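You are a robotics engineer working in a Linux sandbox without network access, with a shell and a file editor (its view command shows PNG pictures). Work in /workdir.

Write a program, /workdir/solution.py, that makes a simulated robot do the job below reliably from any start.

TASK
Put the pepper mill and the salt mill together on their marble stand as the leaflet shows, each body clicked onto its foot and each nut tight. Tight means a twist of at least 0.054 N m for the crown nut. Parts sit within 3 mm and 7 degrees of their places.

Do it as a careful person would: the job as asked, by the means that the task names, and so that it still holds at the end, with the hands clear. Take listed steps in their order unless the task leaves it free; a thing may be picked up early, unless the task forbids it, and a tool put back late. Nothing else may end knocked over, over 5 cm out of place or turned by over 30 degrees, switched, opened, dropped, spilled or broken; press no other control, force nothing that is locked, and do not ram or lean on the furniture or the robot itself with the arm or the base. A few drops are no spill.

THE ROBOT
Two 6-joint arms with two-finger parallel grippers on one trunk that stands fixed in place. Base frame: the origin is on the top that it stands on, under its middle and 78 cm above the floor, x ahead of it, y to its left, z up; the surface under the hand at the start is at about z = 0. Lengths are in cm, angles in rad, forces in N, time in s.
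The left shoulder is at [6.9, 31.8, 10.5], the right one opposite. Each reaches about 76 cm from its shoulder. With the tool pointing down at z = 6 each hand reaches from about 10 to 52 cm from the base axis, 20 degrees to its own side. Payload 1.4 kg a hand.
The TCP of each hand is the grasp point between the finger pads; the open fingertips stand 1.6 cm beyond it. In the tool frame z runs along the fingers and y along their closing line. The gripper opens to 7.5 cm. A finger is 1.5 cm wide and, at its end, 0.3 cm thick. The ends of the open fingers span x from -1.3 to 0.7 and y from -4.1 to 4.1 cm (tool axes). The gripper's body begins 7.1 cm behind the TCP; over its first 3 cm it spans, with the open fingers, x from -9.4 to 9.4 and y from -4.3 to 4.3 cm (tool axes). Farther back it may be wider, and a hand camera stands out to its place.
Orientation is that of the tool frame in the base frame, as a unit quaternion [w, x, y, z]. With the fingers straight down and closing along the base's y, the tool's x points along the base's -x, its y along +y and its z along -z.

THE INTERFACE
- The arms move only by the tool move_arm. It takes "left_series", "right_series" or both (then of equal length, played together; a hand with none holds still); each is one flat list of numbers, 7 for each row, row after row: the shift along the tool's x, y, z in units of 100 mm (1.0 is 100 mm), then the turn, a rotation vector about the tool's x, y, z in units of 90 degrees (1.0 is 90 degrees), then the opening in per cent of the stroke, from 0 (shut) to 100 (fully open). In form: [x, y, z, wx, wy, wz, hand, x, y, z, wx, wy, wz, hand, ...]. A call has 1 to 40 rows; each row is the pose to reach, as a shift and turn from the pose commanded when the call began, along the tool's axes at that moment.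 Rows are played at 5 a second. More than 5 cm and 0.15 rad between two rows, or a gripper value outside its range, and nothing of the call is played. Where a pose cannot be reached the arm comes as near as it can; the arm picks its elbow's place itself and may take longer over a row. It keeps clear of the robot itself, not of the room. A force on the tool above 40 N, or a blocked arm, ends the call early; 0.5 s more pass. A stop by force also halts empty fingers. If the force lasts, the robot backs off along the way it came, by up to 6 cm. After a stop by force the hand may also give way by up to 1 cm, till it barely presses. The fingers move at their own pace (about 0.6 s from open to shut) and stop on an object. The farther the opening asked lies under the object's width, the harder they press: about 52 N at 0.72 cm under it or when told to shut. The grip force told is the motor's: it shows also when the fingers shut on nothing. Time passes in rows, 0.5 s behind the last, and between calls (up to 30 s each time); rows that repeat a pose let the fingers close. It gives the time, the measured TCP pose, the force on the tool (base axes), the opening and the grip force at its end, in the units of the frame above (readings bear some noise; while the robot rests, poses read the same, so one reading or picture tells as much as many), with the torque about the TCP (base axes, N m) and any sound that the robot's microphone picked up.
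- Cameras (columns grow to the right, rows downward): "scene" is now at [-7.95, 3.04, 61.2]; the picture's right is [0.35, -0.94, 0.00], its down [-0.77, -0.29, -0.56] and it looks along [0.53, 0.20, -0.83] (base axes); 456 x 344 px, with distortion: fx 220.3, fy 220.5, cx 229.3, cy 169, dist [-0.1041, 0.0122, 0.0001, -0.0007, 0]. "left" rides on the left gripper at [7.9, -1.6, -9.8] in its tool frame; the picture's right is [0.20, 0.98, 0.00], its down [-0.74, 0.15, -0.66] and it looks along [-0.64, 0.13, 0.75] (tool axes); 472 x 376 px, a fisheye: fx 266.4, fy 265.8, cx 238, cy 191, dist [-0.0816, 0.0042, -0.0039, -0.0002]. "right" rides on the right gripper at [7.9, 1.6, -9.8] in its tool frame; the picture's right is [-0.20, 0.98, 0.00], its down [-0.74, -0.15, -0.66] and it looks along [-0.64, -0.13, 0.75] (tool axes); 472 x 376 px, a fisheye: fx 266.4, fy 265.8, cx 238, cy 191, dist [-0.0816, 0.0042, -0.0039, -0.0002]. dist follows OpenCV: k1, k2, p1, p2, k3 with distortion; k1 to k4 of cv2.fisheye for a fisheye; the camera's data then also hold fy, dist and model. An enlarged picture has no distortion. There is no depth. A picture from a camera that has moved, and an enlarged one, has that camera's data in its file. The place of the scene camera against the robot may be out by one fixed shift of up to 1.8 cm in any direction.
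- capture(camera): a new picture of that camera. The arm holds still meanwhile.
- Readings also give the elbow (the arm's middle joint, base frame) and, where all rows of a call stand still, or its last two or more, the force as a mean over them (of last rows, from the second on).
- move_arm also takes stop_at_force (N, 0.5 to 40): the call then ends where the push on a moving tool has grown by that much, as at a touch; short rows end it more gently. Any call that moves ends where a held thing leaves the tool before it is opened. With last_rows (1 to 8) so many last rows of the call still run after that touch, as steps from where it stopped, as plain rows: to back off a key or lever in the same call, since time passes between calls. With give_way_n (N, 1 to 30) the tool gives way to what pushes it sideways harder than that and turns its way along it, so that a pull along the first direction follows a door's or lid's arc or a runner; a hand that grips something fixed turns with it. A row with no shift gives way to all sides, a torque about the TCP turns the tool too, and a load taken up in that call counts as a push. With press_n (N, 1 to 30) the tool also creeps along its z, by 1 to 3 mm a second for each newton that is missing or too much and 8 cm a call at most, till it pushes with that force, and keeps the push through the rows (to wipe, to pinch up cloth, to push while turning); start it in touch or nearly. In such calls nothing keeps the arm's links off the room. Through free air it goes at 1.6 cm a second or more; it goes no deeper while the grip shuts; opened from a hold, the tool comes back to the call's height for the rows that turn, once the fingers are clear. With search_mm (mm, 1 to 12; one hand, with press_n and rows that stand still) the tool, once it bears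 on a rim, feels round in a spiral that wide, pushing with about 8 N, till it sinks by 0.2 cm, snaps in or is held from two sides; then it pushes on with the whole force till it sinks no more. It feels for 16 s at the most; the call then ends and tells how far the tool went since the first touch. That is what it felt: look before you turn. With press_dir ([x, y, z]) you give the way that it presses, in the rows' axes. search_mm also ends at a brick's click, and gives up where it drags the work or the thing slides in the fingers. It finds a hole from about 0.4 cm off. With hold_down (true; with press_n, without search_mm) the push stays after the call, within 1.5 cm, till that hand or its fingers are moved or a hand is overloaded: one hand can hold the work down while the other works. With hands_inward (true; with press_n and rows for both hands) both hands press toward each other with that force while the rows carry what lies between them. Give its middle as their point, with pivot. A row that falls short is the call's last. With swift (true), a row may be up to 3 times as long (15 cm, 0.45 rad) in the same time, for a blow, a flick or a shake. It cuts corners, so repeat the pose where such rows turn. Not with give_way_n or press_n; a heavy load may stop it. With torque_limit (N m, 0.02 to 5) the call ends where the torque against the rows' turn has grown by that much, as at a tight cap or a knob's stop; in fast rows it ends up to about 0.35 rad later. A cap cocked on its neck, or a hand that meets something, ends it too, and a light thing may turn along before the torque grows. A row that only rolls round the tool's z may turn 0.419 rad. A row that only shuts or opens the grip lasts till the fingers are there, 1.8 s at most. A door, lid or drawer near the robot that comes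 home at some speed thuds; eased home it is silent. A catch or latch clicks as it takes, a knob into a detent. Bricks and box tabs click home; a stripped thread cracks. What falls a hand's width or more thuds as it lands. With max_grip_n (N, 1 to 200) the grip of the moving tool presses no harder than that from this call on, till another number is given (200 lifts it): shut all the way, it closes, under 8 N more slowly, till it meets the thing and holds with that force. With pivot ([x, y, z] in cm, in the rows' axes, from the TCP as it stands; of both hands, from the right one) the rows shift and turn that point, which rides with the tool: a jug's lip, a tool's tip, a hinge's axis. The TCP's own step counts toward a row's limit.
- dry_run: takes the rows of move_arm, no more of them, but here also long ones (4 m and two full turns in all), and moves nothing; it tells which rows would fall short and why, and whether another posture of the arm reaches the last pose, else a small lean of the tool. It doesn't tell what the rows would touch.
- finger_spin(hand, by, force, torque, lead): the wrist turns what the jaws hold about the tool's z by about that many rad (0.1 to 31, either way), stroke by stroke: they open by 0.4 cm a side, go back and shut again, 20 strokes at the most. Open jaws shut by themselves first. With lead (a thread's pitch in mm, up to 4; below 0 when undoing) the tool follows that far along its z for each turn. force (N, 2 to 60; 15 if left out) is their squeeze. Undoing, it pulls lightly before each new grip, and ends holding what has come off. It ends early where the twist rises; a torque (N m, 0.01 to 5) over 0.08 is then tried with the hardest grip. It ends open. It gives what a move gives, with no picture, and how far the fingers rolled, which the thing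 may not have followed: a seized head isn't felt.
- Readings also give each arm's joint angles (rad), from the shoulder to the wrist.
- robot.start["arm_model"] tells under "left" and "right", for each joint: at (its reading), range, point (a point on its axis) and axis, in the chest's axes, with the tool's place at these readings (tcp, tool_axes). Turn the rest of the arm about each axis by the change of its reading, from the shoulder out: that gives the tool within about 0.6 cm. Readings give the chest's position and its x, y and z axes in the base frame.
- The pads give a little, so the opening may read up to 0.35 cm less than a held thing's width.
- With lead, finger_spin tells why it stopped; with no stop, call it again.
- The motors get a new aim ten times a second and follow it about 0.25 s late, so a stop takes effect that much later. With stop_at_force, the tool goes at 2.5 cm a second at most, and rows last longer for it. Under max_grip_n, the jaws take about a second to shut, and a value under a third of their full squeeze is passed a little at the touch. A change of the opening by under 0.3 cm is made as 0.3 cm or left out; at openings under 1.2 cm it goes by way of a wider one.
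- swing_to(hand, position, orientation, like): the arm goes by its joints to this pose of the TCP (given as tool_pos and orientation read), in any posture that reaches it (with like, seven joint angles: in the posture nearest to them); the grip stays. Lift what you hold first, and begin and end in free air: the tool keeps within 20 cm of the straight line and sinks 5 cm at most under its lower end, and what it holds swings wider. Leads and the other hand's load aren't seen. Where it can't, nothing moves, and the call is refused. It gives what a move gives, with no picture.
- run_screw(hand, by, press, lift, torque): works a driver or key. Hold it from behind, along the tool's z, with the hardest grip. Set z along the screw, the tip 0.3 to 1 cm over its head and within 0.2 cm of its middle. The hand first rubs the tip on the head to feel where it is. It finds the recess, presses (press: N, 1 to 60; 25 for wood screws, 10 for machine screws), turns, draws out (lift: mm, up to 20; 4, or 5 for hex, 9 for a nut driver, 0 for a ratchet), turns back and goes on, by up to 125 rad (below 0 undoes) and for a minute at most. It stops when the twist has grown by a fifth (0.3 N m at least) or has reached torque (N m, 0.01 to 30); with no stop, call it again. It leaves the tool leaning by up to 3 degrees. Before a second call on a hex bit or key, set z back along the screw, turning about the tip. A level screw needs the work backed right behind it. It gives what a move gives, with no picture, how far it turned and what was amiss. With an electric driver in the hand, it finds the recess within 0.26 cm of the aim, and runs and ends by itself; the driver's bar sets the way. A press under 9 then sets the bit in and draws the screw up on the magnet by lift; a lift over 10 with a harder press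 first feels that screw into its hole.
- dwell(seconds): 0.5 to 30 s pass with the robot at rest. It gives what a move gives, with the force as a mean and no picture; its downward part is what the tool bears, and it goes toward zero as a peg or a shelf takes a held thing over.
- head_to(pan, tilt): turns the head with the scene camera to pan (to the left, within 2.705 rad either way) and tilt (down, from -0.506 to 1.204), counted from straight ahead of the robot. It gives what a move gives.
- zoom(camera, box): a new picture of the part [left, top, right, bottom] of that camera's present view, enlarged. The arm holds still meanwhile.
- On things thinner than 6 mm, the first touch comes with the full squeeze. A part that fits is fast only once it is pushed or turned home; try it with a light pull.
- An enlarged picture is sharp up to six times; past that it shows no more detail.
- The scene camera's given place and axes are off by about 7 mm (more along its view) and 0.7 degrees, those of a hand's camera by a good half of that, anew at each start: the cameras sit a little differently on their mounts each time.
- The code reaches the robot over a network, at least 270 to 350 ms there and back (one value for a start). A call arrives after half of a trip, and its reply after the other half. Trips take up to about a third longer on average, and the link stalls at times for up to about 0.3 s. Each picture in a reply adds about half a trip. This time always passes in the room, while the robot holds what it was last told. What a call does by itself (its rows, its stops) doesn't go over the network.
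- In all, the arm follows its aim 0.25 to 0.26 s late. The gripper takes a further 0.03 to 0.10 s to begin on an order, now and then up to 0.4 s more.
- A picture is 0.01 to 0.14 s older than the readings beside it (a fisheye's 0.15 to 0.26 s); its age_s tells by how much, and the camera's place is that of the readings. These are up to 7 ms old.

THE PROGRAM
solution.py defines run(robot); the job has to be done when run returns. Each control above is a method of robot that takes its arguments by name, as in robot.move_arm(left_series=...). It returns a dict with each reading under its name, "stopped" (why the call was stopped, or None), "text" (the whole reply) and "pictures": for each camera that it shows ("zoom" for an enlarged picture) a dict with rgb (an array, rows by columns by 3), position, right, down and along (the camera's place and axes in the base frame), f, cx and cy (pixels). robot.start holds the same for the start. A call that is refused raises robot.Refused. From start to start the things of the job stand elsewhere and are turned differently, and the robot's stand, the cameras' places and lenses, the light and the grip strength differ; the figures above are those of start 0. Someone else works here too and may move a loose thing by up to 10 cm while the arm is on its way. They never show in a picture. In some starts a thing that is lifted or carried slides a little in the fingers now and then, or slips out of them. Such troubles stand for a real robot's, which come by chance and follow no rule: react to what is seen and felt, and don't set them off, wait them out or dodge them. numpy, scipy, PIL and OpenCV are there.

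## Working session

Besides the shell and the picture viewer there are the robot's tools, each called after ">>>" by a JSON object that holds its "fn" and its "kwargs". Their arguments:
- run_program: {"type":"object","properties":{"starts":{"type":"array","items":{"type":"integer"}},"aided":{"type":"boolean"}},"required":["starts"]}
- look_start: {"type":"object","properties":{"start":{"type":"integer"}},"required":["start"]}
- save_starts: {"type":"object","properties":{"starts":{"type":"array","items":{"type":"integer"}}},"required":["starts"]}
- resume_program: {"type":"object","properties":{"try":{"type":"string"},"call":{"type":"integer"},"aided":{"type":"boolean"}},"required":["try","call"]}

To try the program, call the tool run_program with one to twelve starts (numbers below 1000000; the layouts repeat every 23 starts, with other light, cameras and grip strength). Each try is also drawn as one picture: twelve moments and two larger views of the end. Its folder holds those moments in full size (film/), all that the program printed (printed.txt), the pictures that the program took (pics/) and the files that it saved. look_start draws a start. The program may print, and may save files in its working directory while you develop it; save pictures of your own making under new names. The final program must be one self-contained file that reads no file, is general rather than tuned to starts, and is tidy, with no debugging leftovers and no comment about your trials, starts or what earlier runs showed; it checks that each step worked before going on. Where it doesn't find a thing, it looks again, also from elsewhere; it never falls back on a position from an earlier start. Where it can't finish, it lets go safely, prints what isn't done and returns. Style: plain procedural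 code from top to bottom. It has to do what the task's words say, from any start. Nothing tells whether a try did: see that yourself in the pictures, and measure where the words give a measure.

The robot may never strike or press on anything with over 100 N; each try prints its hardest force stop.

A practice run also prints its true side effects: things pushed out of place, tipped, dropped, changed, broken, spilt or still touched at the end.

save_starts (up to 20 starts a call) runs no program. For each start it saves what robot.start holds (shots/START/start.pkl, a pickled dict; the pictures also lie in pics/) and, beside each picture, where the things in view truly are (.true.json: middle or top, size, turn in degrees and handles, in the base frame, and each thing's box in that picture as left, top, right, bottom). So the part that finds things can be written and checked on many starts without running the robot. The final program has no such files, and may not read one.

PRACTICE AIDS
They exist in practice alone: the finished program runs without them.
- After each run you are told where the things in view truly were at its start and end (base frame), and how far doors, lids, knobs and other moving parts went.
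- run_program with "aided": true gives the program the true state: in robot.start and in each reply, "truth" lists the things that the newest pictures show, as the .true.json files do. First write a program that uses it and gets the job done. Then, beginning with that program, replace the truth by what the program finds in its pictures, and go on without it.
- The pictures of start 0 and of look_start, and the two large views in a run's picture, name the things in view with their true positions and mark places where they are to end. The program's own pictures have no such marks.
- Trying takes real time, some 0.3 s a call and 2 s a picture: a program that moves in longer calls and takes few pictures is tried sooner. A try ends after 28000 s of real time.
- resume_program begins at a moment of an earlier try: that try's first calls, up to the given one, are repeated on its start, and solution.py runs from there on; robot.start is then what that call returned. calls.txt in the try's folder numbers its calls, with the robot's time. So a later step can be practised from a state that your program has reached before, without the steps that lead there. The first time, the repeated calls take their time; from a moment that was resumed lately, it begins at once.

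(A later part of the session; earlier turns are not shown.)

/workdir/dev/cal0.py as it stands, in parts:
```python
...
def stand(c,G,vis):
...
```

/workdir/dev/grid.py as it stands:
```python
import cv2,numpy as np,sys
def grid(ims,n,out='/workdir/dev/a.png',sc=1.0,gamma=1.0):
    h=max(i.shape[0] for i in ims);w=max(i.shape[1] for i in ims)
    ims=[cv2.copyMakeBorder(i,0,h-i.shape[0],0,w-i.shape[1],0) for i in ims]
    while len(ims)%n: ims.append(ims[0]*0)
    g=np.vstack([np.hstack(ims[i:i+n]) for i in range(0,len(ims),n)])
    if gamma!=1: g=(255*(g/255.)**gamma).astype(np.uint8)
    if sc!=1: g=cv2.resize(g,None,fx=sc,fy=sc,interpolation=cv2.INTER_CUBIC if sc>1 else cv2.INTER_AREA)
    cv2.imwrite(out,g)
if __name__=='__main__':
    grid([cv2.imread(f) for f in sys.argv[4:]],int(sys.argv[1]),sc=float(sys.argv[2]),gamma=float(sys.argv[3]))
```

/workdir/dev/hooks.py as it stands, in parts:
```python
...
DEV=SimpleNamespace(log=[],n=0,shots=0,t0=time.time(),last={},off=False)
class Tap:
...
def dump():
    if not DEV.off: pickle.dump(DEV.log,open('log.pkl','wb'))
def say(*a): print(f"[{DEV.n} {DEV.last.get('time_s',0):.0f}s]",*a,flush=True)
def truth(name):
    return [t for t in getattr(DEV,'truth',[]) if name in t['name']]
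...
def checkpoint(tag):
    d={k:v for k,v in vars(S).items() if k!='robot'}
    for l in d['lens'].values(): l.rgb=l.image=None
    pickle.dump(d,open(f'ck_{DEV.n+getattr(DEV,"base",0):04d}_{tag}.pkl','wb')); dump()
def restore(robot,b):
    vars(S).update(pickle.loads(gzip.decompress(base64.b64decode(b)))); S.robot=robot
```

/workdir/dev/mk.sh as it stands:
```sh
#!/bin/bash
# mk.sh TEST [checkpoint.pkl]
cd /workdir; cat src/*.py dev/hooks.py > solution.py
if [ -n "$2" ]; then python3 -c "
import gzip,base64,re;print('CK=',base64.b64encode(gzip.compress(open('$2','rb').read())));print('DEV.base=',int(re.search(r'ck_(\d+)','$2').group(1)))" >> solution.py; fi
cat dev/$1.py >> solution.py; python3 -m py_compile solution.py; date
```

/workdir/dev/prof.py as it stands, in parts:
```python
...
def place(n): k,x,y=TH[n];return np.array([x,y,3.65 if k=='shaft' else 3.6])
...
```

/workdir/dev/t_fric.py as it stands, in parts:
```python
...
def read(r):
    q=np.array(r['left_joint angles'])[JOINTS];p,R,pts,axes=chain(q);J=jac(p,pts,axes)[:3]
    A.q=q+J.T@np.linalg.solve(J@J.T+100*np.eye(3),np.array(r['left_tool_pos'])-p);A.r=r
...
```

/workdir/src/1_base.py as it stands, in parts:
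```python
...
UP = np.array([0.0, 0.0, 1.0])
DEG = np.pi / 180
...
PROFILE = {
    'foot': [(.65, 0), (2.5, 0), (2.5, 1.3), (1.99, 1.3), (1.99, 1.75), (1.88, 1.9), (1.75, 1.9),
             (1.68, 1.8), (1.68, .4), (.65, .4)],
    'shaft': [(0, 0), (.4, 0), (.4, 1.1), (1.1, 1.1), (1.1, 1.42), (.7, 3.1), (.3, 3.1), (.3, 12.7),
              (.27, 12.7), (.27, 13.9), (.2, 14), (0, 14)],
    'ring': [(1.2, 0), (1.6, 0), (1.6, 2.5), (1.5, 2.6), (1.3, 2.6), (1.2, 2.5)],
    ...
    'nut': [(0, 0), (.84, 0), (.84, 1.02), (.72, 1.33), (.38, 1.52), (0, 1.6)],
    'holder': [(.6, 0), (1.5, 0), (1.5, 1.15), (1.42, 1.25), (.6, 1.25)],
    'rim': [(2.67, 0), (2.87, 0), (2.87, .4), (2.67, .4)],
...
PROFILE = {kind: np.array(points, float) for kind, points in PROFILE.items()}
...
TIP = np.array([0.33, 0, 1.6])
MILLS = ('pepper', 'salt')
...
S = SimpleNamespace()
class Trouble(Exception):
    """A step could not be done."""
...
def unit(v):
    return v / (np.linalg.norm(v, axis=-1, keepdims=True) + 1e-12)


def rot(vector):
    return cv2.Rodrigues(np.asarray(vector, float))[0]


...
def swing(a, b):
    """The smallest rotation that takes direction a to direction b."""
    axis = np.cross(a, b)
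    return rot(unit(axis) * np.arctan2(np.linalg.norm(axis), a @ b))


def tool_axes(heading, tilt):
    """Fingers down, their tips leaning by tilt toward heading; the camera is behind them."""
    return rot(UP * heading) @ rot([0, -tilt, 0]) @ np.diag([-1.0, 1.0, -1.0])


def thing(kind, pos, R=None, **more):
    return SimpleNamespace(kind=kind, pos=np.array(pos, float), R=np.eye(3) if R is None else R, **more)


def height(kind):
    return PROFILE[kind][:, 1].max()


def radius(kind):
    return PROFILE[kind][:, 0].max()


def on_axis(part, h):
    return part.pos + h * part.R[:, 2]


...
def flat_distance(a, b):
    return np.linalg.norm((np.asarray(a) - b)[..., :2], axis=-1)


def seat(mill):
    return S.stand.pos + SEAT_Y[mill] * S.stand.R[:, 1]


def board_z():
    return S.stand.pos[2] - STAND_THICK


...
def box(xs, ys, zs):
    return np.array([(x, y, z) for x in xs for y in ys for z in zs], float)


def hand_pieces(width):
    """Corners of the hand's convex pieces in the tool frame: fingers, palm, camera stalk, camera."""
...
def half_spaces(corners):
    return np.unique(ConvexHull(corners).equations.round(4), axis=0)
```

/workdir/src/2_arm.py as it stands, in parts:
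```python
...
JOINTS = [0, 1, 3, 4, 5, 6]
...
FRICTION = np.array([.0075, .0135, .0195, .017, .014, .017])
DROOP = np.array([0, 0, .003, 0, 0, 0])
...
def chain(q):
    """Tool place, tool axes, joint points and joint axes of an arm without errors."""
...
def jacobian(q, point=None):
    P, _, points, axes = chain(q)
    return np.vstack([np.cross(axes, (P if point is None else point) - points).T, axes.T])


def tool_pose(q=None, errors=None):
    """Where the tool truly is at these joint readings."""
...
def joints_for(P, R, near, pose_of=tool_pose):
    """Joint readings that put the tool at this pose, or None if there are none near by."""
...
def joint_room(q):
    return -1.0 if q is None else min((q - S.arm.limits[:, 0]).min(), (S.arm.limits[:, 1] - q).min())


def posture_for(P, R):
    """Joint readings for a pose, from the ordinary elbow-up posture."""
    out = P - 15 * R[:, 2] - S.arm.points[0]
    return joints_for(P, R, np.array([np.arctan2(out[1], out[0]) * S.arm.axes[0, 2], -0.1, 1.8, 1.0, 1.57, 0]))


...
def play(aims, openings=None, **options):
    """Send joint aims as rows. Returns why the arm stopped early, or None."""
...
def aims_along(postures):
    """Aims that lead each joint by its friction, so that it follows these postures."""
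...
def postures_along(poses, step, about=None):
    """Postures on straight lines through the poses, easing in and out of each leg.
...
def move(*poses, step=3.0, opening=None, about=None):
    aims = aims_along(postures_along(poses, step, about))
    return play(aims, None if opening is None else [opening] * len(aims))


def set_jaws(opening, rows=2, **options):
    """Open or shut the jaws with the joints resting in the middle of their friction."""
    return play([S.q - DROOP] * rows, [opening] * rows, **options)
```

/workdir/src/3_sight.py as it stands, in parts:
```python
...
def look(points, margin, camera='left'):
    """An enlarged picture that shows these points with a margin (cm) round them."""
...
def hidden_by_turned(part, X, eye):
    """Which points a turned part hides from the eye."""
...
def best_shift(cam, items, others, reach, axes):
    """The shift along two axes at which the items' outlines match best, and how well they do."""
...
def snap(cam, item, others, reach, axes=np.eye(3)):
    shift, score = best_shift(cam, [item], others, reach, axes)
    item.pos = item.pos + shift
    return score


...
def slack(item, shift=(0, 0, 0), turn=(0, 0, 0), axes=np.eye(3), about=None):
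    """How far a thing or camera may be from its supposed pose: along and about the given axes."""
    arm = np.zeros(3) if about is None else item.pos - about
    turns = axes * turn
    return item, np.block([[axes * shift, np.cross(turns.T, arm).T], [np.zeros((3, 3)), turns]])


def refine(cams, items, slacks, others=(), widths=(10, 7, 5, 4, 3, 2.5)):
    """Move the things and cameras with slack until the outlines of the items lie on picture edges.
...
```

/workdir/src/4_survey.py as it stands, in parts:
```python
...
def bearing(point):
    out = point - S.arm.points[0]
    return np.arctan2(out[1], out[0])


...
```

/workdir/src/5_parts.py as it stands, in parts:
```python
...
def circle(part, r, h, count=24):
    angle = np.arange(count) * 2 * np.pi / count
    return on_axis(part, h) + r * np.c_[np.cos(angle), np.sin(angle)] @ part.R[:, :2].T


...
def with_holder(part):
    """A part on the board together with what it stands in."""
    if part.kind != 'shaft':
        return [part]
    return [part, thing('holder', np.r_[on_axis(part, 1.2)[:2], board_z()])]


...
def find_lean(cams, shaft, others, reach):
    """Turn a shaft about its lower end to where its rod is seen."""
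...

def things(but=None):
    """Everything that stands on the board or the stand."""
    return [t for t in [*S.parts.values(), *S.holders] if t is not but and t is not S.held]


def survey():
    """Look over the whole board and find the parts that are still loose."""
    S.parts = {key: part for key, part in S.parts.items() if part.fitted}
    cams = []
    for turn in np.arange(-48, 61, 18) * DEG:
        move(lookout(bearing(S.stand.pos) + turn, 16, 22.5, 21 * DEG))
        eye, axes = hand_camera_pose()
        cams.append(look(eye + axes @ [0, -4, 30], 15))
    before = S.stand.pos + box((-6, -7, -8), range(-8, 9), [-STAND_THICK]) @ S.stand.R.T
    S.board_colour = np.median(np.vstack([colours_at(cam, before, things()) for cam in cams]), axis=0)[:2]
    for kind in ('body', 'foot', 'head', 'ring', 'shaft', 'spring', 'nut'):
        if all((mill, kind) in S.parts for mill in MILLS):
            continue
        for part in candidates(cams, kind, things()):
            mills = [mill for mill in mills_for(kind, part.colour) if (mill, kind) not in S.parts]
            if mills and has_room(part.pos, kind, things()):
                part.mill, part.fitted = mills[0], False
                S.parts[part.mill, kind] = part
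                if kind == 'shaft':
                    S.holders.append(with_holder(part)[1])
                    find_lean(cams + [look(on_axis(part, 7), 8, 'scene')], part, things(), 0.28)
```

```bash
cd /workdir
python3 - <<'E'
p='src/5_parts.py';s=open(p).read()
s=s.replace('''                    find_lean(cams + [look(on_axis(part, 7), 8, 'scene')], part, things(), 0.28)
''','''    for shaft in [part for part in S.parts.values() if part.kind == 'shaft' and not part.fitted]:
        study_shaft(shaft)
''')
s=s.replace('''def things(but=None):''','''def holder_of(shaft):
    return min(S.holders, key=lambda holder: flat_distance(holder.pos, shaft.pos))


def study_shaft(shaft):
    """Look at a shaft from two sides, since it may lean in its holder."""
    holder, cams = holder_of(shaft), []
    for turn in np.array([-30, 30]) * np.sign(bearing(shaft.pos) - bearing(S.tcp)) * DEG:
        heading = bearing(shaft.pos) + turn
        move((np.r_[(shaft.pos + rot(UP * heading) @ [-9, 0, 0])[:2], 23], tool_axes(heading, 23 * DEG)))
        cam = look([shaft.pos, on_axis(shaft, 14)], 3.5)
        cam.pos -= best_shift(cam, [holder, thing('cone', shaft.pos)], things(shaft), 1.8, cam.R)[0]
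        cams.append(cam)
    find_lean(cams, shaft, things(), 0.28)
    refine(cams, [shaft, holder], [slack(shaft, [.05] * 3, [.05, .05, 0], about=on_axis(shaft, 1)),
                                   *[slack(cam, [.2] * 3) for cam in cams]], things())


def things(but=None):''').replace("bearing(S.tcp)","bearing(tool_pose()[0])")
s=s.replace("    S.parts = {key: part for key, part in S.parts.items() if part.fitted}\n","    S.parts = {key: part for key, part in S.parts.items() if part.fitted}\n    S.holders = [part.holder for part in S.parts.values() if part.kind == 'shaft']\n")
s=s.replace("S.holders.append(with_holder(part)[1])","part.holder = with_holder(part)[1]\n                    S.holders.append(part.holder)")
s=s.replace('''def holder_of(shaft):
    return min(S.holders, key=lambda holder: flat_distance(holder.pos, shaft.pos))


''','').replace("holder_of(shaft)","shaft.holder")
open(p,'w').write(s)
p='src/1_base.py';s=open(p).read()
s=s.replace("    'holder':","    'cone': [(0, 1.1), (1.1, 1.1), (1.1, 1.42), (.7, 3.1), (0, 3.1)],\n    'holder':")
open(p,'w').write(s)
E
cat > src/6_moves.py <<'E'
# ---------------------------------------------------------------- moving among the parts

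def surface(part):
    """Points on a turned part, about 0.8 cm apart."""
    profile = PROFILE[part.kind]
    section = np.vstack([np.linspace(a, b, int(np.linalg.norm(b - a) / 0.8) + 1, endpoint=False)
                         for a, b in zip(profile, np.roll(profile, -1, 0))])
    return np.vstack([circle(part, r, h, int(8 * r) + 3) for r, h in section])


def obstacles(*but):
    top = S.stand.pos + box(np.linspace(-4.6, 4.6, 10), np.linspace(-9, 9, 19), [0]) @ S.stand.R.T
    return np.vstack([top] + [surface(t) for t in things() if not any(t is b for b in but)])


def clearance(poses, opening, cloud, held=None):
    """Least distance of the hand and what it holds from the cloud of points and from the board."""
    pieces = hand_pieces(opening)
    rear = np.vstack(pieces[4:])
    if held is not None:
        inside = thing(held.kind, *held.hold)
        pieces.append(np.vstack([circle(inside, radius(held.kind), h, 10) for h in (0, height(held.kind))]))
    pieces, gap = [half_spaces(piece) for piece in pieces], np.inf
    for P, R in poses:
        X = (cloud[flat_distance(cloud, P) < 20] - P) @ R
        gap = min([gap, (rear @ R[2]).min() + P[2] - board_z()]
                  + [(X @ planes[:, :3].T + planes[:, 3]).max(1).min(initial=np.inf) for planes in pieces])
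    return gap


def raised(P, R, z):
    """The pose lifted to at least z, and leaning outward as far as the arm needs to reach it."""
    if z <= P[2]:
        return P, R
    P, outward = np.r_[P[:2], z], rot(UP * bearing(P)) @ [0, -1, 0]
    for more in np.arange(0, 46, 5) * DEG:
        if joint_room(posture_for(P, rot(outward * more) @ R)) > 0.04:
            return P, rot(outward * more) @ R
    raise Trouble('a pose is out of reach')


def travel(P, R, opening=None):
    """Go up, across and down to a pose, at the lowest height that clears everything."""
    start, cloud, best = tool_pose(), obstacles(), (-np.inf, None)
    opening = S.opening if opening is None else opening
    width = S.width if S.held else max(opening, S.width)
    needed = min(1.8, clearance([start, (P, R)], width, cloud, S.held) - 0.1)
    for z in np.arange(max(start[0][2], P[2]), 33, 1.5):
        try:
            legs = [raised(*start, z), raised(P, R, z), (P, R)]
            postures = postures_along([leg for leg, last in zip(legs, [start] + legs) if leg[0] is not last[0]], 3.2)
        except Trouble:
            continue
        gap = clearance([tool_pose(q) for q in postures], width, cloud, S.held)
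        best = max(best, (gap, postures), key=lambda b: b[0])
        if gap >= needed:
            break
    if best[0] < min(needed, 0.5):
        raise Trouble('there is no free way for the hand')
    if play(aims_along(best[1]), [opening] * len(best[1])):
        raise Trouble('the arm was stopped on its way')


def trim(goal, about, tolerance=0.03):
    """Bring the point `about` (tool frame) over the goal with the wrist alone, which is the finest drive."""
    for _ in range(4):
        P, R = tool_pose()
        miss = (goal - P - R @ about)[:2]
        if np.linalg.norm(miss) < tolerance:
            return
        J = jacobian(S.q, chain(S.q)[0] + R @ about)[:, 3:]
        A = np.vstack([J[:2], 2.5 * J[3:]])
        step = np.r_[0, 0, 0, np.linalg.lstsq(A, np.r_[miss, 0, 0, 0], rcond=None)[0]]
        ahead = (S.aim - S.q + DROOP) * np.sign(step)
        lead = np.where(ahead > 0.6 * FRICTION, ahead, 0.85 * FRICTION) * np.sign(step)
        play([np.where(np.abs(step) > 0.0008, S.q + step + lead - DROOP, S.aim)])
E
cat > src/7_work.py <<'E'
# ---------------------------------------------------------------- picking up

# Height of the fingertips on the part, its width there, opening to come with, squeeze (N), tilts (degrees).
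GRIP = {
    'foot': SimpleNamespace(h=0.65, width=5.0, opening=6.8, force=20, tilts=(18, 24, 30)),
    'shaft': SimpleNamespace(h=7.0, width=0.6, opening=4.0, force=25, tilts=(35, 40)),
    'ring': SimpleNamespace(h=1.6, width=3.2, opening=5.0, force=20, tilts=(42, 39)),
    'spring': SimpleNamespace(h=1.6, width=1.16, opening=3.0, force=8, tilts=(36, 40)),
    'body': SimpleNamespace(h=2.0, width=4.95, opening=7.0, force=45, tilts=(27, 32)),
    'head': SimpleNamespace(h=1.2, width=5.05, opening=7.0, force=20, tilts=(25, 30)),
    'nut': SimpleNamespace(h=0.4, width=1.68, opening=3.4, force=12, tilts=(24, 28)),
}


def grasp_pose(part, heading, tilt):
    R = swing(UP, part.R[:, 2]) @ tool_axes(heading, tilt)
    return on_axis(part, GRIP[part.kind].h) - R @ TIP, R


def hover_pose(part, heading, tilt):
    """Just above the part, or just before a shaft."""
    P, R = grasp_pose(part, heading, tilt)
    if part.kind == 'shaft':
        return P + rot(UP * heading) @ [-3.5, 0, 2.5], R
    return P + UP * (height(part.kind) - GRIP[part.kind].h + 1.3), R


def overhang(P, R):
    """How far the hand stands out over the surroundings, beyond the area of the parts."""
    palm = P + box((-9.5, 1.3), (-5.5, 5.5), [-7]) @ R.T
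    return max(0, (palm[:, :2] @ S.area[:, :2].T + S.area[:, 2]).max() - 5)


def share_seen(eye, part, others):
    X = circle(part, radius(part.kind), 0.3, 12)
    return 1 - np.any([X[:, 0] > np.inf] + [hidden_by_turned(other, X, eye) for other in others], axis=0).mean()


def plan_grasp(part):
    """The heading and tilt with the most room and a free view."""
    grip, cloud, plans = GRIP[part.kind], obstacles(part), []
    for rank, tilt in enumerate(np.array(grip.tilts) * DEG):
        for turn in np.arange(-84, 85, 12) * DEG:
            heading = bearing(part.pos) + turn
            hover, (P, R) = hover_pose(part, heading, tilt), grasp_pose(part, heading, tilt)
            poses = [hover, ((hover[0] + P) / 2, R), (P, R), (P + 3 * UP, R)]
            room = min(joint_room(posture_for(*pose)) for pose in poses)
            if room > 0.04:
                gap = clearance(poses, grip.opening, cloud)
                view = share_seen(hover[0] + R @ S.mount.pos, part, things(part))
                merit = min(gap, 2.2) + 5 * min(room, 0.2) + view - 0.3 * (abs(turn) + rank + overhang(P, R))
                plans.append((merit - 10 * (gap < 0.2), heading, tilt))
    if not plans or max(plans)[0] < -5:
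        raise Trouble(f'there is no room to grip the {part.mill} {part.kind}')
    return max(plans)[1:]


def sight_loose(part, reach):
    """Measure a loose part afresh with the hand camera. Tells whether it is there."""
    cam = look([part.pos, on_axis(part, height(part.kind))], radius(part.kind) + 0.5 + reach)
    if part.kind == 'shaft':
        shift = best_shift(cam, [part.holder, part], things(), reach, np.eye(3))[0]
        part.pos, part.holder.pos = part.pos + shift, part.holder.pos + shift
        find_lean([cam], part, things(), 0.04)
        refine([cam], [part, part.holder], [slack(part, [.2, .2, .1], [.02, .02, 0]),
                                            slack(part.holder, [.2, .2, .1])], things())
    else:
        snap(cam, part, things(), reach)
        refine([cam], [part], [slack(part, [.3, .3, .2])], things(), (14, 10, 7, 5, 4, 3, 2.5))
    return part.support > 0.45


def hold(part):
    """Note where the part now sits in the hand."""
    P, R = tool_pose()
    part.hold = (part.pos - P) @ R, R.T @ part.R


def pick(part):
    grip = GRIP[part.kind]
    heading, tilt = plan_grasp(part)
    travel(*hover_pose(part, heading, tilt), grip.opening)
    if not sight_loose(part, 2.0):
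        raise Trouble(f'the {part.mill} {part.kind} is not where it was')
    move(hover_pose(part, heading, tilt), grasp_pose(part, heading, tilt), step=1.5)
    for _ in range(3):
        if not sight_loose(part, 0.6):
            raise Trouble(f'the {part.mill} {part.kind} is not between the fingers')
        P, R = tool_pose()
        miss = on_axis(part, grip.h) - P - R @ TIP
        if np.abs(miss).max() < 0.15:
            break
        move((P + miss, R))
    trim(on_axis(part, grip.h), TIP, 0.06)
    play([S.aim] * 2, [0, 0], max_grip_n=grip.force)
    if not grip.width - 0.5 < S.width < grip.width + 0.3:
        raise Trouble(f'the {part.mill} {part.kind} was not gripped')
    hold(part)
    part.hold[0][1] -= (part.hold[0] + grip.h * part.hold[1][:, 2])[1]
    S.held = part
    P, R = tool_pose()
    move((P + 3.5 * part.R[:, 2], R), step=1.2)


# ---------------------------------------------------------------- putting on

# Height of each part's lower end over the stand's top when it is in its place.
LEVEL = {'foot': 0, 'shaft': -0.7, 'ring': 0.4, 'spring': 2.4, 'body': 1.3, 'head': 9.0, 'nut': 11.7}


def carried(part):
    """Update the held part's pose from the hand's."""
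    P, R = tool_pose()
    part.pos, part.R = P + R @ part.hold[0], R @ part.hold[1]


def pose_holding(part, pos, R, axis=UP):
    """The tool pose nearest to R that has the held part's lower end at pos, along axis."""
    R = swing(R @ part.hold[1][:, 2], axis) @ R
    return pos - R @ part.hold[0], R


def stack(mill):
    return [part for (owner, _), part in S.parts.items() if owner == mill and part.fitted]


def mouth(part):
    """Where the part's lower end first meets its mill."""
    if part.kind in ('foot', 'shaft'):
        return seat(part.mill) + 0.4 * UP
    return on_axis(S.parts[part.mill, 'shaft'], height('shaft'))


def plan_fitting(part):
    """Tool axes for putting a part on: with room, and crosswise to the scene camera's view."""
    R, eye, plans = tool_pose()[1], S.lens['scene'].pos, []
    cloud, goal = obstacles(*stack(part.mill)), seat(part.mill)
    for turn in np.arange(-60, 61, 10) * DEG:
        heading = bearing(goal) + turn
        turned = rot(UP * (heading - np.arctan2(-R[1, 0], -R[0, 0]))) @ R
        poses = [pose_holding(part, goal + UP * h, turned)
                 for h in np.linspace(mouth(part)[2] - goal[2] + 2.5, LEVEL[part.kind], 4)]
        room = min(joint_room(posture_for(*pose)) for pose in poses)
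        if room > 0.02:
            across = abs(np.cross(unit((goal - eye) * [1, 1, 0]), rot(UP * heading)[:, 0])[2])
            gap = clearance(poses[:-1], GRIP[part.kind].opening, cloud)
            plans.append((min(gap, 2) + 10 * min(room, 0.12) + 2 * min(across, 0.8) - 0.4 * abs(turn), poses[0][1]))
    if not plans:
        raise Trouble(f'the {part.mill} mill is out of reach')
    return max(plans, key=lambda plan: plan[0])[1]


def watch(part, reach):
    """Measure the held part against its mill in both cameras."""
    carried(part)
    mill = stack(part.mill)
    high = part.kind not in ('foot', 'shaft')
    below = {'head': 8, 'nut': 10}.get(part.kind, 9) if high else 0
    fixed = [t for t in mill if on_axis(t, height(t.kind))[2] > seat(part.mill)[2] + below] + [S.stand] * (not high)
    points = np.vstack([circle(part, radius(part.kind), 0), circle(part, radius(part.kind), min(height(part.kind), 5)),
                        circle(thing('rim', seat(part.mill) + below * UP), 2.9 if part.kind != 'spring' else 1, 0)])
    cams = [look(points, 0.4 + reach), look(points, 1 + reach, 'scene')]
    others = things() + [part]
    for cam in cams:
        cam.pos -= best_shift(cam, fixed, others, reach + 0.3 * (cam is cams[1]), cam.R)[0]
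    snap(cams[0], part, others, reach + 0.2, cams[0].R)
    R = tool_pose()[1]
    slacks = [slack(part, [.3] * 3, [.03, .08, .03], R, on_axis(part, GRIP[part.kind].h)),
              *[slack(cam, [.2] * 3) for cam in cams]]
    refine(cams, [part] + fixed, slacks, others, (14, 10, 7, 5, 4, 3, 2.5))
    hold(part)
    return part.support > 0.4
E
cat > dev/t_a.py <<'E'
def pt(name):
    for t in truth(name): print('   TRUE',t['name'],t['centre'],t['yaw'],t['tilt'],t['foot_top_z'])
_sl=sight_loose
def sight_loose(part,reach):
    p0=part.pos.copy();ok=_sl(part,reach);P,R=tool_pose();say('sight',part.kind,'moved',part.pos-p0,'z',round(part.pos[2]-board_z(),2),'sup',round(part.support,2),'miss',on_axis(part,GRIP[part.kind].h)-P-R@TIP);return ok
_w=watch
def watch(part,reach):
    carried(part);p0=part.pos.copy();ok=_w(part,reach);say('watch',part.kind,'moved',part.pos-p0,'to mouth',part.pos-mouth(part),'lean',part.R[:2,2]/DEG,'sup',round(part.support,2));return ok
_t=trim
def trim(goal,about,tolerance=.03):
    P,R=tool_pose();a=(goal-P-R@about)[:2];n=DEV.n;_t(goal,about,tolerance);P,R=tool_pose();say('trim',a,'->',(goal-P-R@about)[:2],DEV.n-n)
def rough(part):
    R=plan_fitting(part);travel(*pose_holding(part,mouth(part)+2.5*UP,R));watch(part,.7)
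    move(pose_holding(part,mouth(part)+.8*UP,R),step=1);watch(part,.3)
    trim(mouth(part),part.hold[0]);watch(part,.3)
    return R
def run(robot):
    restore(Tap(robot),CK)
    try:
        X=np.array([p.pos[:2] for p in S.parts.values()]);S.area=half_spaces(X)
        for m in MILLS:
            sh=S.parts[m,'shaft'];sh.R=np.eye(3);sh.holder=min(S.holders,key=lambda h:flat_distance(h.pos,sh.pos));sh.pos=sh.holder.pos.copy()
            study_shaft(sh);say('lean',sh.R[:2,2]/DEG,sh.support)
        part=S.parts['pepper','foot'];pick(part);say('width',S.width);R=rough(part)
        move(pose_holding(part,seat('pepper')-.1*UP,R),step=.4);watch(part,.3);pt('pepper mill foot')
        for dz in (.3,.6,.9,1.2):
            P,R1=chain(S.aim)[:2];play([joints_for(P-.3*UP,R1,S.aim,chain)]*3);say('push',S.aim-S.q,DEV.last['left_wrist_force'],DEV.last['left_wrist_torque'])
        set_jaws(6.2);P,R=tool_pose();move((P+4*UP,R));part.fitted=True;S.held=None;part.pos=seat('pepper');part.R=np.eye(3)
        checkpoint('foot')
        part=S.parts['pepper','shaft'];pick(part);say('width',S.width);carried(part)
        look(on_axis(part,1),2.5);look(on_axis(part,1),2.5,'scene');pt('silver cone')
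        checkpoint('shaft')
        R=rough(part);pt('silver cone')
    finally: dump()
E
ls runs/010_start0/*.pkl; dev/mk.sh t_a runs/010_start0/ck_0052_sur.pkl
```

```text
runs/010_start0/ck_0036_cal.pkl
runs/010_start0/ck_0052_sur.pkl
runs/010_start0/log.pkl
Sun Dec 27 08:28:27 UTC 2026
```

>>> {"fn": "resume_program", "kwargs": {"try": "010_start0", "call": 52, "aided": true}}

```text
start 0: the program ran to its end; ended at 224 s after 61 calls; force stops 0; side effects: peppermill shaft is still touched; picture: runs/011_start0/film.png
truly, at the start (base frame, cm): pepper mill foot middle [35.0, 51.2, 4.6], turned -90.0 degrees; silver cone shaft middle [44.5, 43.9, 10.6], turned -91.0 degrees; silver burr ring middle [26.0, 59.7, 4.9], turned -90.0 degrees; mill spring middle [28.5, 53.7, 5.0], turned -90.0 degrees; pepper mill head middle [43.5, 59.4, 5.3], turned -90.0 degrees; salt mill foot middle [26.5, 15.7, 4.6], turned -90.0 degrees; white cone shaft middle [35.7, 15.0, 10.6], turned -90.0 degrees; white burr ring middle [26.5, 24.7, 4.9], turned -90.0 degrees; mill spring middle [28.5, 48.2, 5.0], turned -90.0 degrees; salt mill head middle [35.0, 59.4, 5.3], turned -90.0 degrees; pepper mill body middle [43.5, 51.2, 7.7], turned -90.0 degrees; crown nut middle [23.3, 53.7, 4.4], turned -90.0 degrees; salt mill body middle [43.5, 15.0, 7.7], turned -90.0 degrees; crown nut middle [23.3, 48.2, 4.4], turned -90.0 degrees; potato piece middle [40.7, -33.4, 3.4], turned -87.0 degrees; potato piece middle [45.7, -33.1, 3.7], turned -82.0 degrees
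truly, at the end (base frame, cm): pepper mill foot middle [39.5, 35.0, 6.6], turned -112.0 degrees; silver cone shaft middle [39.4, 34.9, 13.3], turned -132.0 degrees; silver burr ring middle [26.0, 59.7, 4.9], turned -90.0 degrees; mill spring middle [28.5, 53.7, 5.0], turned -90.0 degrees; pepper mill head middle [43.5, 59.4, 5.3], turned -90.0 degrees; salt mill foot middle [26.5, 15.7, 4.6], turned -90.0 degrees; white cone shaft middle [35.7, 15.0, 10.6], turned -90.0 degrees; white burr ring middle [26.5, 24.7, 4.9], turned -90.0 degrees; mill spring middle [28.5, 48.2, 5.0], turned -90.0 degrees; salt mill head middle [35.0, 59.4, 5.3], turned -90.0 degrees; pepper mill body middle [43.5, 51.2, 7.7], turned -90.0 degrees; crown nut middle [23.3, 53.7, 4.4], turned -90.0 degrees; salt mill body middle [43.5, 15.0, 7.7], turned -90.0 degrees; crown nut middle [23.3, 48.2, 4.4], turned -90.0 degrees; potato piece middle [40.7, -33.4, 3.4], turned -87.0 degrees; potato piece middle [45.7, -33.1, 3.7], turned -82.0 degrees
[4 133s] lean [ 0.14 -0.16] 0.8004851329820287
[8 143s] lean [-0.44  0.69] 0.752099707130263
[10 151s] sight foot moved [-0.24 -0.28 -0.14] z -0.14 sup 0.78 miss [-0.03 -0.35 -2.83]
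[12 154s] sight foot moved [ 0.02 -0.04  0.09] z -0.05 sup 0.77 miss [ 0.13 -0.03 -0.06]
[13 156s] trim [ 0.13 -0.03] -> [0.02 0.05] 1
[15 160s] width 4.91
[18 165s] watch foot moved [0.21 0.01 0.22] to mouth [-0.08  0.09  2.24] lean [ 1.47 -0.44] sup 0.78
[21 168s] watch foot moved [-0.1  -0.19 -0.09] to mouth [-0.19 -0.21  0.37] lean [0.84 0.23] sup 0.79
[22 171s] trim [0.19 0.21] -> [ 0.02 -0.01] 1
[24 171s] watch foot moved [-0.01  0.02  0.01] to mouth [-0.03  0.03  0.39] lean [ 0.51 -0.37] sup 0.78
[27 174s] watch foot moved [-0.02 -0.02 -0.05] to mouth [-0.13 -0.09 -0.27] lean [0.21 0.01] sup 0.77
   TRUE pepper mill foot [39.5, 35.0, 6.6] -112.0 0 [5.7, 7.6]
[28 178s] push [-0.01 -0.    0.03 -0.03 -0.01  0.01] [2.4, 0.1, 5.5] [0.1, 0.0, 0.03]
[29 179s] push [-0.01  0.    0.03 -0.04 -0.01  0.01] [0.9, 0.4, 6.3] [0.15, -0.02, 0.04]
[30 181s] push [-0.01  0.01  0.03 -0.04 -0.01  0.01] [0.8, -0.9, 8.6] [0.2, -0.03, 0.03]
[31 182s] push [-0.01  0.02  0.04 -0.05 -0.01  0.01] [0.0, -1.2, 9.4] [0.22, 0.0, 0.04]
[35 190s] sight shaft moved [-0.5  -0.23 -0.03] z -0.04 sup 0.78 miss [ 2.96  0.93 -2.26]
[37 193s] sight shaft moved [-0.06 -0.25 -0.01] z -0.06 sup 0.67 miss [ 0.12 -0.22 -0.1 ]
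[39 195s] sight shaft moved [-0.04 -0.02 -0.01] z -0.07 sup 0.7 miss [-0.04 -0.14 -0.16]
[41 197s] sight shaft moved [ 0.08  0.   -0.02] z -0.09 sup 0.67 miss [ 0.13 -0.1  -0.13]
[45 203s] trim [ 0.13 -0.1 ] -> [-0.1  -0.01] 4
[47 208s] width 0.49
   TRUE silver cone shaft [44.4, 43.7, 13.7] -90.0 1 [6.7, 20.7]
[52 213s] watch shaft moved [0.32 0.09 0.06] to mouth [0.02 0.21 2.16] lean [0.4  1.19] sup 0.6
[55 216s] watch shaft moved [-0.01 -0.04  0.02] to mouth [-0.31 -0.07  0.45] lean [1.69 0.41] sup 0.6
[59 222s] trim [0.31 0.07] -> [0.18 0.01] 4
[61 222s] watch shaft moved [-0.06 -0.03 -0.03] to mouth [-0.24 -0.04  0.42] lean [ 1.59 -0.04] sup 0.61
   TRUE silver cone shaft [39.4, 34.9, 13.3] -132.0 1 [6.3, 20.3]
```

```bash
cd /workdir; ls runs/011_start0 runs/011_start0/pics | tr '\n' ' '; python3 dev/grid.py 4 0.55 1 runs/011_start0/fit_00{10,12}_*.jpg runs/011_start0/fit_0024_*.jpg runs/011_start0/fit_00{35,41}_*.jpg runs/011_start0/fit_0061_*.jpg
```

```text
runs/011_start0: calls.txt ck_0085_foot.pkl ck_0101_shaft.pkl film film.png fit_0004_000.jpg fit_0004_001.jpg fit_0008_002.jpg fit_0008_003.jpg fit_0010_004.jpg fit_0012_005.jpg fit_0018_006.jpg fit_0018_007.jpg fit_0021_008.jpg fit_0021_009.jpg fit_0024_010.jpg fit_0024_011.jpg fit_0027_012.jpg fit_0027_013.jpg fit_0035_014.jpg fit_0037_015.jpg fit_0039_016.jpg fit_0041_017.jpg fit_0052_018.jpg fit_0052_019.jpg fit_0055_020.jpg fit_0055_021.jpg fit_0061_022.jpg fit_0061_023.jpg log.pkl pics printed.txt solution.py  runs/011_start0/pics: 067_zoom.json 067_zoom.png 069_zoom.json 069_zoom.png 072_zoom.json 072_zoom.png 074_zoom.json 074_zoom.png 077_zoom.json 077_zoom.png 080_zoom.json 080_zoom.png 082_zoom.json 082_zoom.png 088_zoom.json 088_zoom.png 089_zoom.json 089_zoom.png 091_zoom.json 091_zoom.png 092_zoom.json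 092_zoom.png 095_zoom.json 095_zoom.png 096_zoom.json 096_zoom.png 098_zoom.json 098_zoom.png 099_zoom.json 099_zoom.png 109_zoom.json 109_zoom.png 111_zoom.json 111_zoom.png 113_zoom.json 113_zoom.png 115_zoom.json 115_zoom.png 123_zoom.json 123_zoom.png 124_zoom.json 124_zoom.png 127_zoom.json 127_zoom.png 128_zoom.json 128_zoom.png 130_zoom.json 130_zoom.png 131_zoom.json 131_zoom.png 136_zoom.json 136_zoom.png 137_zoom.json 137_zoom.png 
```

View /workdir/dev/a.png

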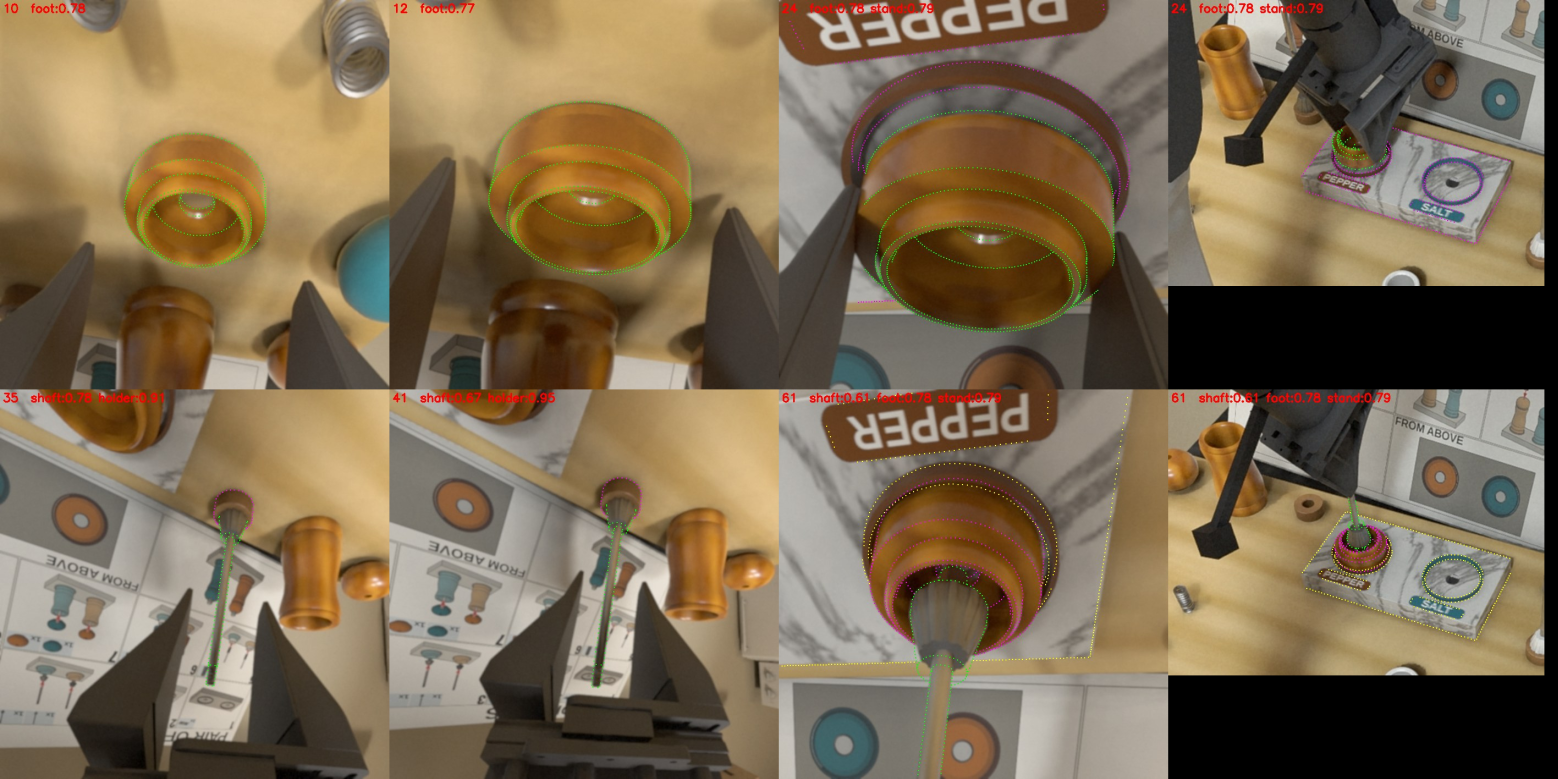

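```bash
cd /workdir; python3 dev/grid.py 4 0.85 0.6 runs/011_start0/pics/{123,124,127,136}_zoom.png; python3 - <<'E'
import pickle,numpy as np
np.set_printoptions(precision=3,suppress=True,linewidth=200)
L=pickle.load(open('/workdir/runs/011_start0/log.pkl','rb'))
for i in list(range(25,33))+list(range(41,47))+list(range(55,60)):
    n,k,r=L[i]
    if n=='move_arm': print(i,len(k['left_series'])//7,r['left_joint angles'],r['left_tool_pos'],r['left_wrist_force'],r['left_wrist_torque'],np.array(k['left_series'][-7:]))
E
```

```text
25 5 [-0.166, 0.145, 0.0, 1.85, 0.869, 1.412, -0.555] [39.22, 35.23, 7.75] [3.5, -0.4, 3.8] [0.13, 0.01, 0.0] [ 0.025 -0.058  0.119  0.019 -0.008 -0.023  0.   ]
28 3 [-0.168, 0.138, 0.0, 1.859, 0.86, 1.412, -0.552] [39.22, 35.23, 7.72] [2.4, 0.1, 5.5] [0.1, 0.0, 0.03] [ 0.01  -0.     0.028 -0.    -0.     0.     0.   ]
29 3 [-0.168, 0.134, 0.0, 1.864, 0.853, 1.412, -0.548] [39.24, 35.21, 7.7] [0.9, 0.4, 6.3] [0.15, -0.02, 0.04] [ 0.01  -0.     0.028  0.     0.    -0.     0.   ]
30 3 [-0.168, 0.131, 0.0, 1.871, 0.845, 1.412, -0.546] [39.23, 35.22, 7.67] [0.8, -0.9, 8.6] [0.2, -0.03, 0.03] [ 0.01  -0.     0.028 -0.    -0.     0.     0.   ]
31 3 [-0.168, 0.127, 0.0, 1.876, 0.84, 1.41, -0.546] [39.23, 35.22, 7.65] [0.0, -1.2, 9.4] [0.22, 0.0, 0.04] [ 0.01  -0.     0.028  0.    -0.     0.     0.   ]
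32 2 [-0.166, 0.124, 0.0, 1.876, 0.843, 1.4, -0.541] [39.2, 34.98, 7.76] [-0.1, -1.0, 2.6] [0.11, -0.06, 0.04] [-0.053  0.002 -0.134 -0.007  0.     0.009 82.667]
42 1 [-0.328, 0.099, 0.0, 1.806, 0.616, 1.606, 0.007] [43.77, 43.44, 12.22] [2.4, 1.4, 0.9] [0.0, 0.08, -0.03] [-0.008 -0.052  0.001  0.019 -0.002 -0.004 53.333]
43 1 [-0.328, 0.099, 0.0, 1.81, 0.613, 1.607, 0.005] [43.77, 43.46, 12.18] [2.4, 1.8, 0.9] [-0.03, 0.03, -0.01] [-0.008  0.054  0.001 -0.016 -0.002  0.019 53.333]
44 1 [-0.328, 0.099, 0.0, 1.81, 0.613, 1.611, 0.003] [43.75, 43.5, 12.17] [1.6, 1.2, 1.2] [-0.07, 0.02, 0.02] [-0.006  0.003  0.001 -0.001 -0.002 -0.    53.333]
45 1 [-0.326, 0.099, 0.0, 1.813, 0.6, 1.609, 0.003] [43.9, 43.52, 12.16] [2.4, 1.8, 1.5] [-0.03, 0.03, 0.04] [-0.007 -0.041  0.001  0.016 -0.002 -0.    53.333]
46 2 [-0.325, 0.099, 0.0, 1.815, 0.599, 1.607, -0.002] [43.95, 43.46, 12.16] [2.7, 0.4, 1.1] [0.02, 0.08, 0.03] [0. 0. 0. 0. 0. 0. 0.]
56 1 [-0.251, -0.099, 0.0, 1.885, 0.84, 1.244, -0.557] [38.88, 35.21, 14.78] [1.2, 1.0, 1.2] [-0.04, 0.04, -0.02] [-0.021  0.011  0.004 -0.003 -0.005 -0.003  0.   ]
57 1 [-0.25, -0.101, 0.0, 1.887, 0.826, 1.243, -0.553] [39.11, 35.19, 14.91] [3.2, 1.5, 2.1] [0.06, 0.04, -0.02] [-0.027 -0.022  0.006  0.009 -0.009  0.     0.   ]
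58 1 [-0.25, -0.101, 0.0, 1.887, 0.834, 1.246, -0.553] [38.92, 35.18, 14.82] [1.8, 1.4, -0.2] [-0.03, -0.03, 0.0] [ 0.099 -0.004 -0.022 -0.002  0.029  0.009  0.   ]
59 1 [-0.25, -0.105, 0.0, 1.892, 0.834, 1.246, -0.555] [38.83, 35.17, 14.76] [1.8, 2.1, 1.5] [-0.07, 0.06, 0.02] [-0.057  0.04   0.009 -0.01  -0.015  0.006  0.   ]
```

View /workdir/dev/a.png

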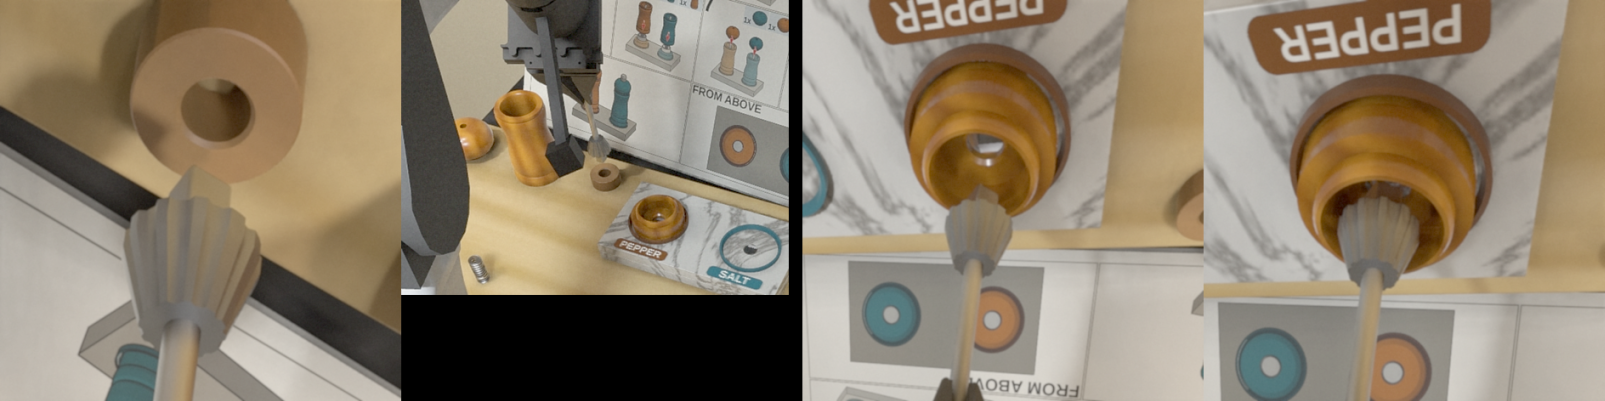

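```bash
cd /workdir
cat > dev/t_b.py <<'E'
def run(robot):
    restore(Tap(robot),CK);rec=[]
    try:
        move((seat('salt')+[-1,0,14.5],tool_axes(-25*DEG,25*DEG)),opening=0)
        def go(a,n=1,tag=0):
            play([a]*n);r=DEV.last;rec.append((tag,a.copy(),S.q.copy(),np.array(r['left_joint angles'])[JOINTS],np.r_[r['left_wrist_force'],r['left_wrist_torque']]))
        c=S.q-DROOP
        for u in list(np.arange(0,1.7,.12))+list(np.arange(1.6,-1.7,-.4)[:5])+list(np.arange(-.1,-1.7,-.12)):
            go(c+u*FRICTION)
        for rep in range(5):
            c2=c+np.array([1,-1,1,-1,1,-1])*.002*[0,1,2,1,0][rep]
            aims=[]
            for k,A in enumerate((1.5,1.4,1.3,1.2,1.1,1,.9,.8)): aims+=[c2+(-1)**k*A*FRICTION]*2
            play(aims);go(c2,1,1)
        X=S.stand.pos+[0,0,0];R=tool_axes(0,25*DEG)
        move((X+10*UP+[-2.5,0,0]-R@TIP,R),(X+[-2.5,0,.3]-R@TIP,R),step=1.5)
        for k in range(10):
            P,R1=chain(S.aim)[:2];go(joints_for(P-.5*UP,R1,S.aim,chain),3,2)
        for k in range(5):
            P,R1=chain(S.aim)[:2];go(joints_for(P+1*UP,R1,S.aim,chain),3,3)
    finally: pickle.dump(rec,open('rec.pkl','wb'));dump()
E
dev/mk.sh t_b runs/011_start0/ck_0085_foot.pkl; sed -n 84,87p runs/011_start0/calls.txt | cut -c1-150
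```

```text
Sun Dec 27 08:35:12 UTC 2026
84 183.7 s move_arm
85 185.3 s move_arm
86 189.9 s move_arm
87 190.3 s zoom
```

>>> {"fn": "resume_program", "kwargs": {"try": "011_start0", "call": 85}}

```text
start 0: the program crashed; ended at 227 s after 36 calls; force stops 0; side effects: none; picture: runs/012_start0/film.png
truly, at the start (base frame, cm): pepper mill foot middle [35.0, 51.2, 4.6], turned -90.0 degrees; silver cone shaft middle [44.5, 43.9, 10.6], turned -91.0 degrees; silver burr ring middle [26.0, 59.7, 4.9], turned -90.0 degrees; mill spring middle [28.5, 53.7, 5.0], turned -90.0 degrees; pepper mill head middle [43.5, 59.4, 5.3], turned -90.0 degrees; salt mill foot middle [26.5, 15.7, 4.6], turned -90.0 degrees; white cone shaft middle [35.7, 15.0, 10.6], turned -90.0 degrees; white burr ring middle [26.5, 24.7, 4.9], turned -90.0 degrees; mill spring middle [28.5, 48.2, 5.0], turned -90.0 degrees; salt mill head middle [35.0, 59.4, 5.3], turned -90.0 degrees; pepper mill body middle [43.5, 51.2, 7.7], turned -90.0 degrees; crown nut middle [23.3, 53.7, 4.4], turned -90.0 degrees; salt mill body middle [43.5, 15.0, 7.7], turned -90.0 degrees; crown nut middle [23.3, 48.2, 4.4], turned -90.0 degrees; potato piece middle [40.7, -33.4, 3.4], turned -87.0 degrees; potato piece middle [45.7, -33.1, 3.7], turned -82.0 degrees
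truly, at the end (base frame, cm): pepper mill foot middle [39.5, 35.0, 6.6], turned -112.0 degrees; silver cone shaft middle [44.5, 43.9, 10.6], turned -91.0 degrees; silver burr ring middle [26.0, 59.7, 4.9], turned -90.0 degrees; mill spring middle [28.5, 53.7, 5.0], turned -90.0 degrees; pepper mill head middle [43.5, 59.4, 5.3], turned -90.0 degrees; salt mill foot middle [26.5, 15.7, 4.6], turned -90.0 degrees; white cone shaft middle [35.7, 15.0, 10.6], turned -90.0 degrees; white burr ring middle [26.5, 24.7, 4.9], turned -90.0 degrees; mill spring middle [28.5, 48.2, 5.0], turned -90.0 degrees; salt mill head middle [35.0, 59.4, 5.3], turned -90.0 degrees; pepper mill body middle [43.5, 51.2, 7.7], turned -90.0 degrees; crown nut middle [23.3, 53.7, 4.4], turned -90.0 degrees; salt mill body middle [43.5, 15.0, 7.7], turned -90.0 degrees; crown nut middle [23.3, 48.2, 4.4], turned -90.0 degrees; potato piece middle [40.7, -33.4, 3.4], turned -87.0 degrees; potato piece middle [45.7, -33.1, 3.7], turned -82.0 degrees
REFUSED move_arm row 1 steps farther than a row can; nothing moved
Traceback (most recent call last):
  File "solution.py", line 1207, in run
    play(aims);go(c2,1,1)
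    ~~~~^^^^^^
  File "solution.py", line 255, in play
    reply = S.robot.move_arm(left_series=[float(v) for v in rows], **options)
  File "solution.py", line 1158, in f
    try: r=getattr(s.r,n)(**k)
           ~~~~~~~~~~~~~~^^^^^
Refused: row 1 steps farther than a row can; nothing moved
```

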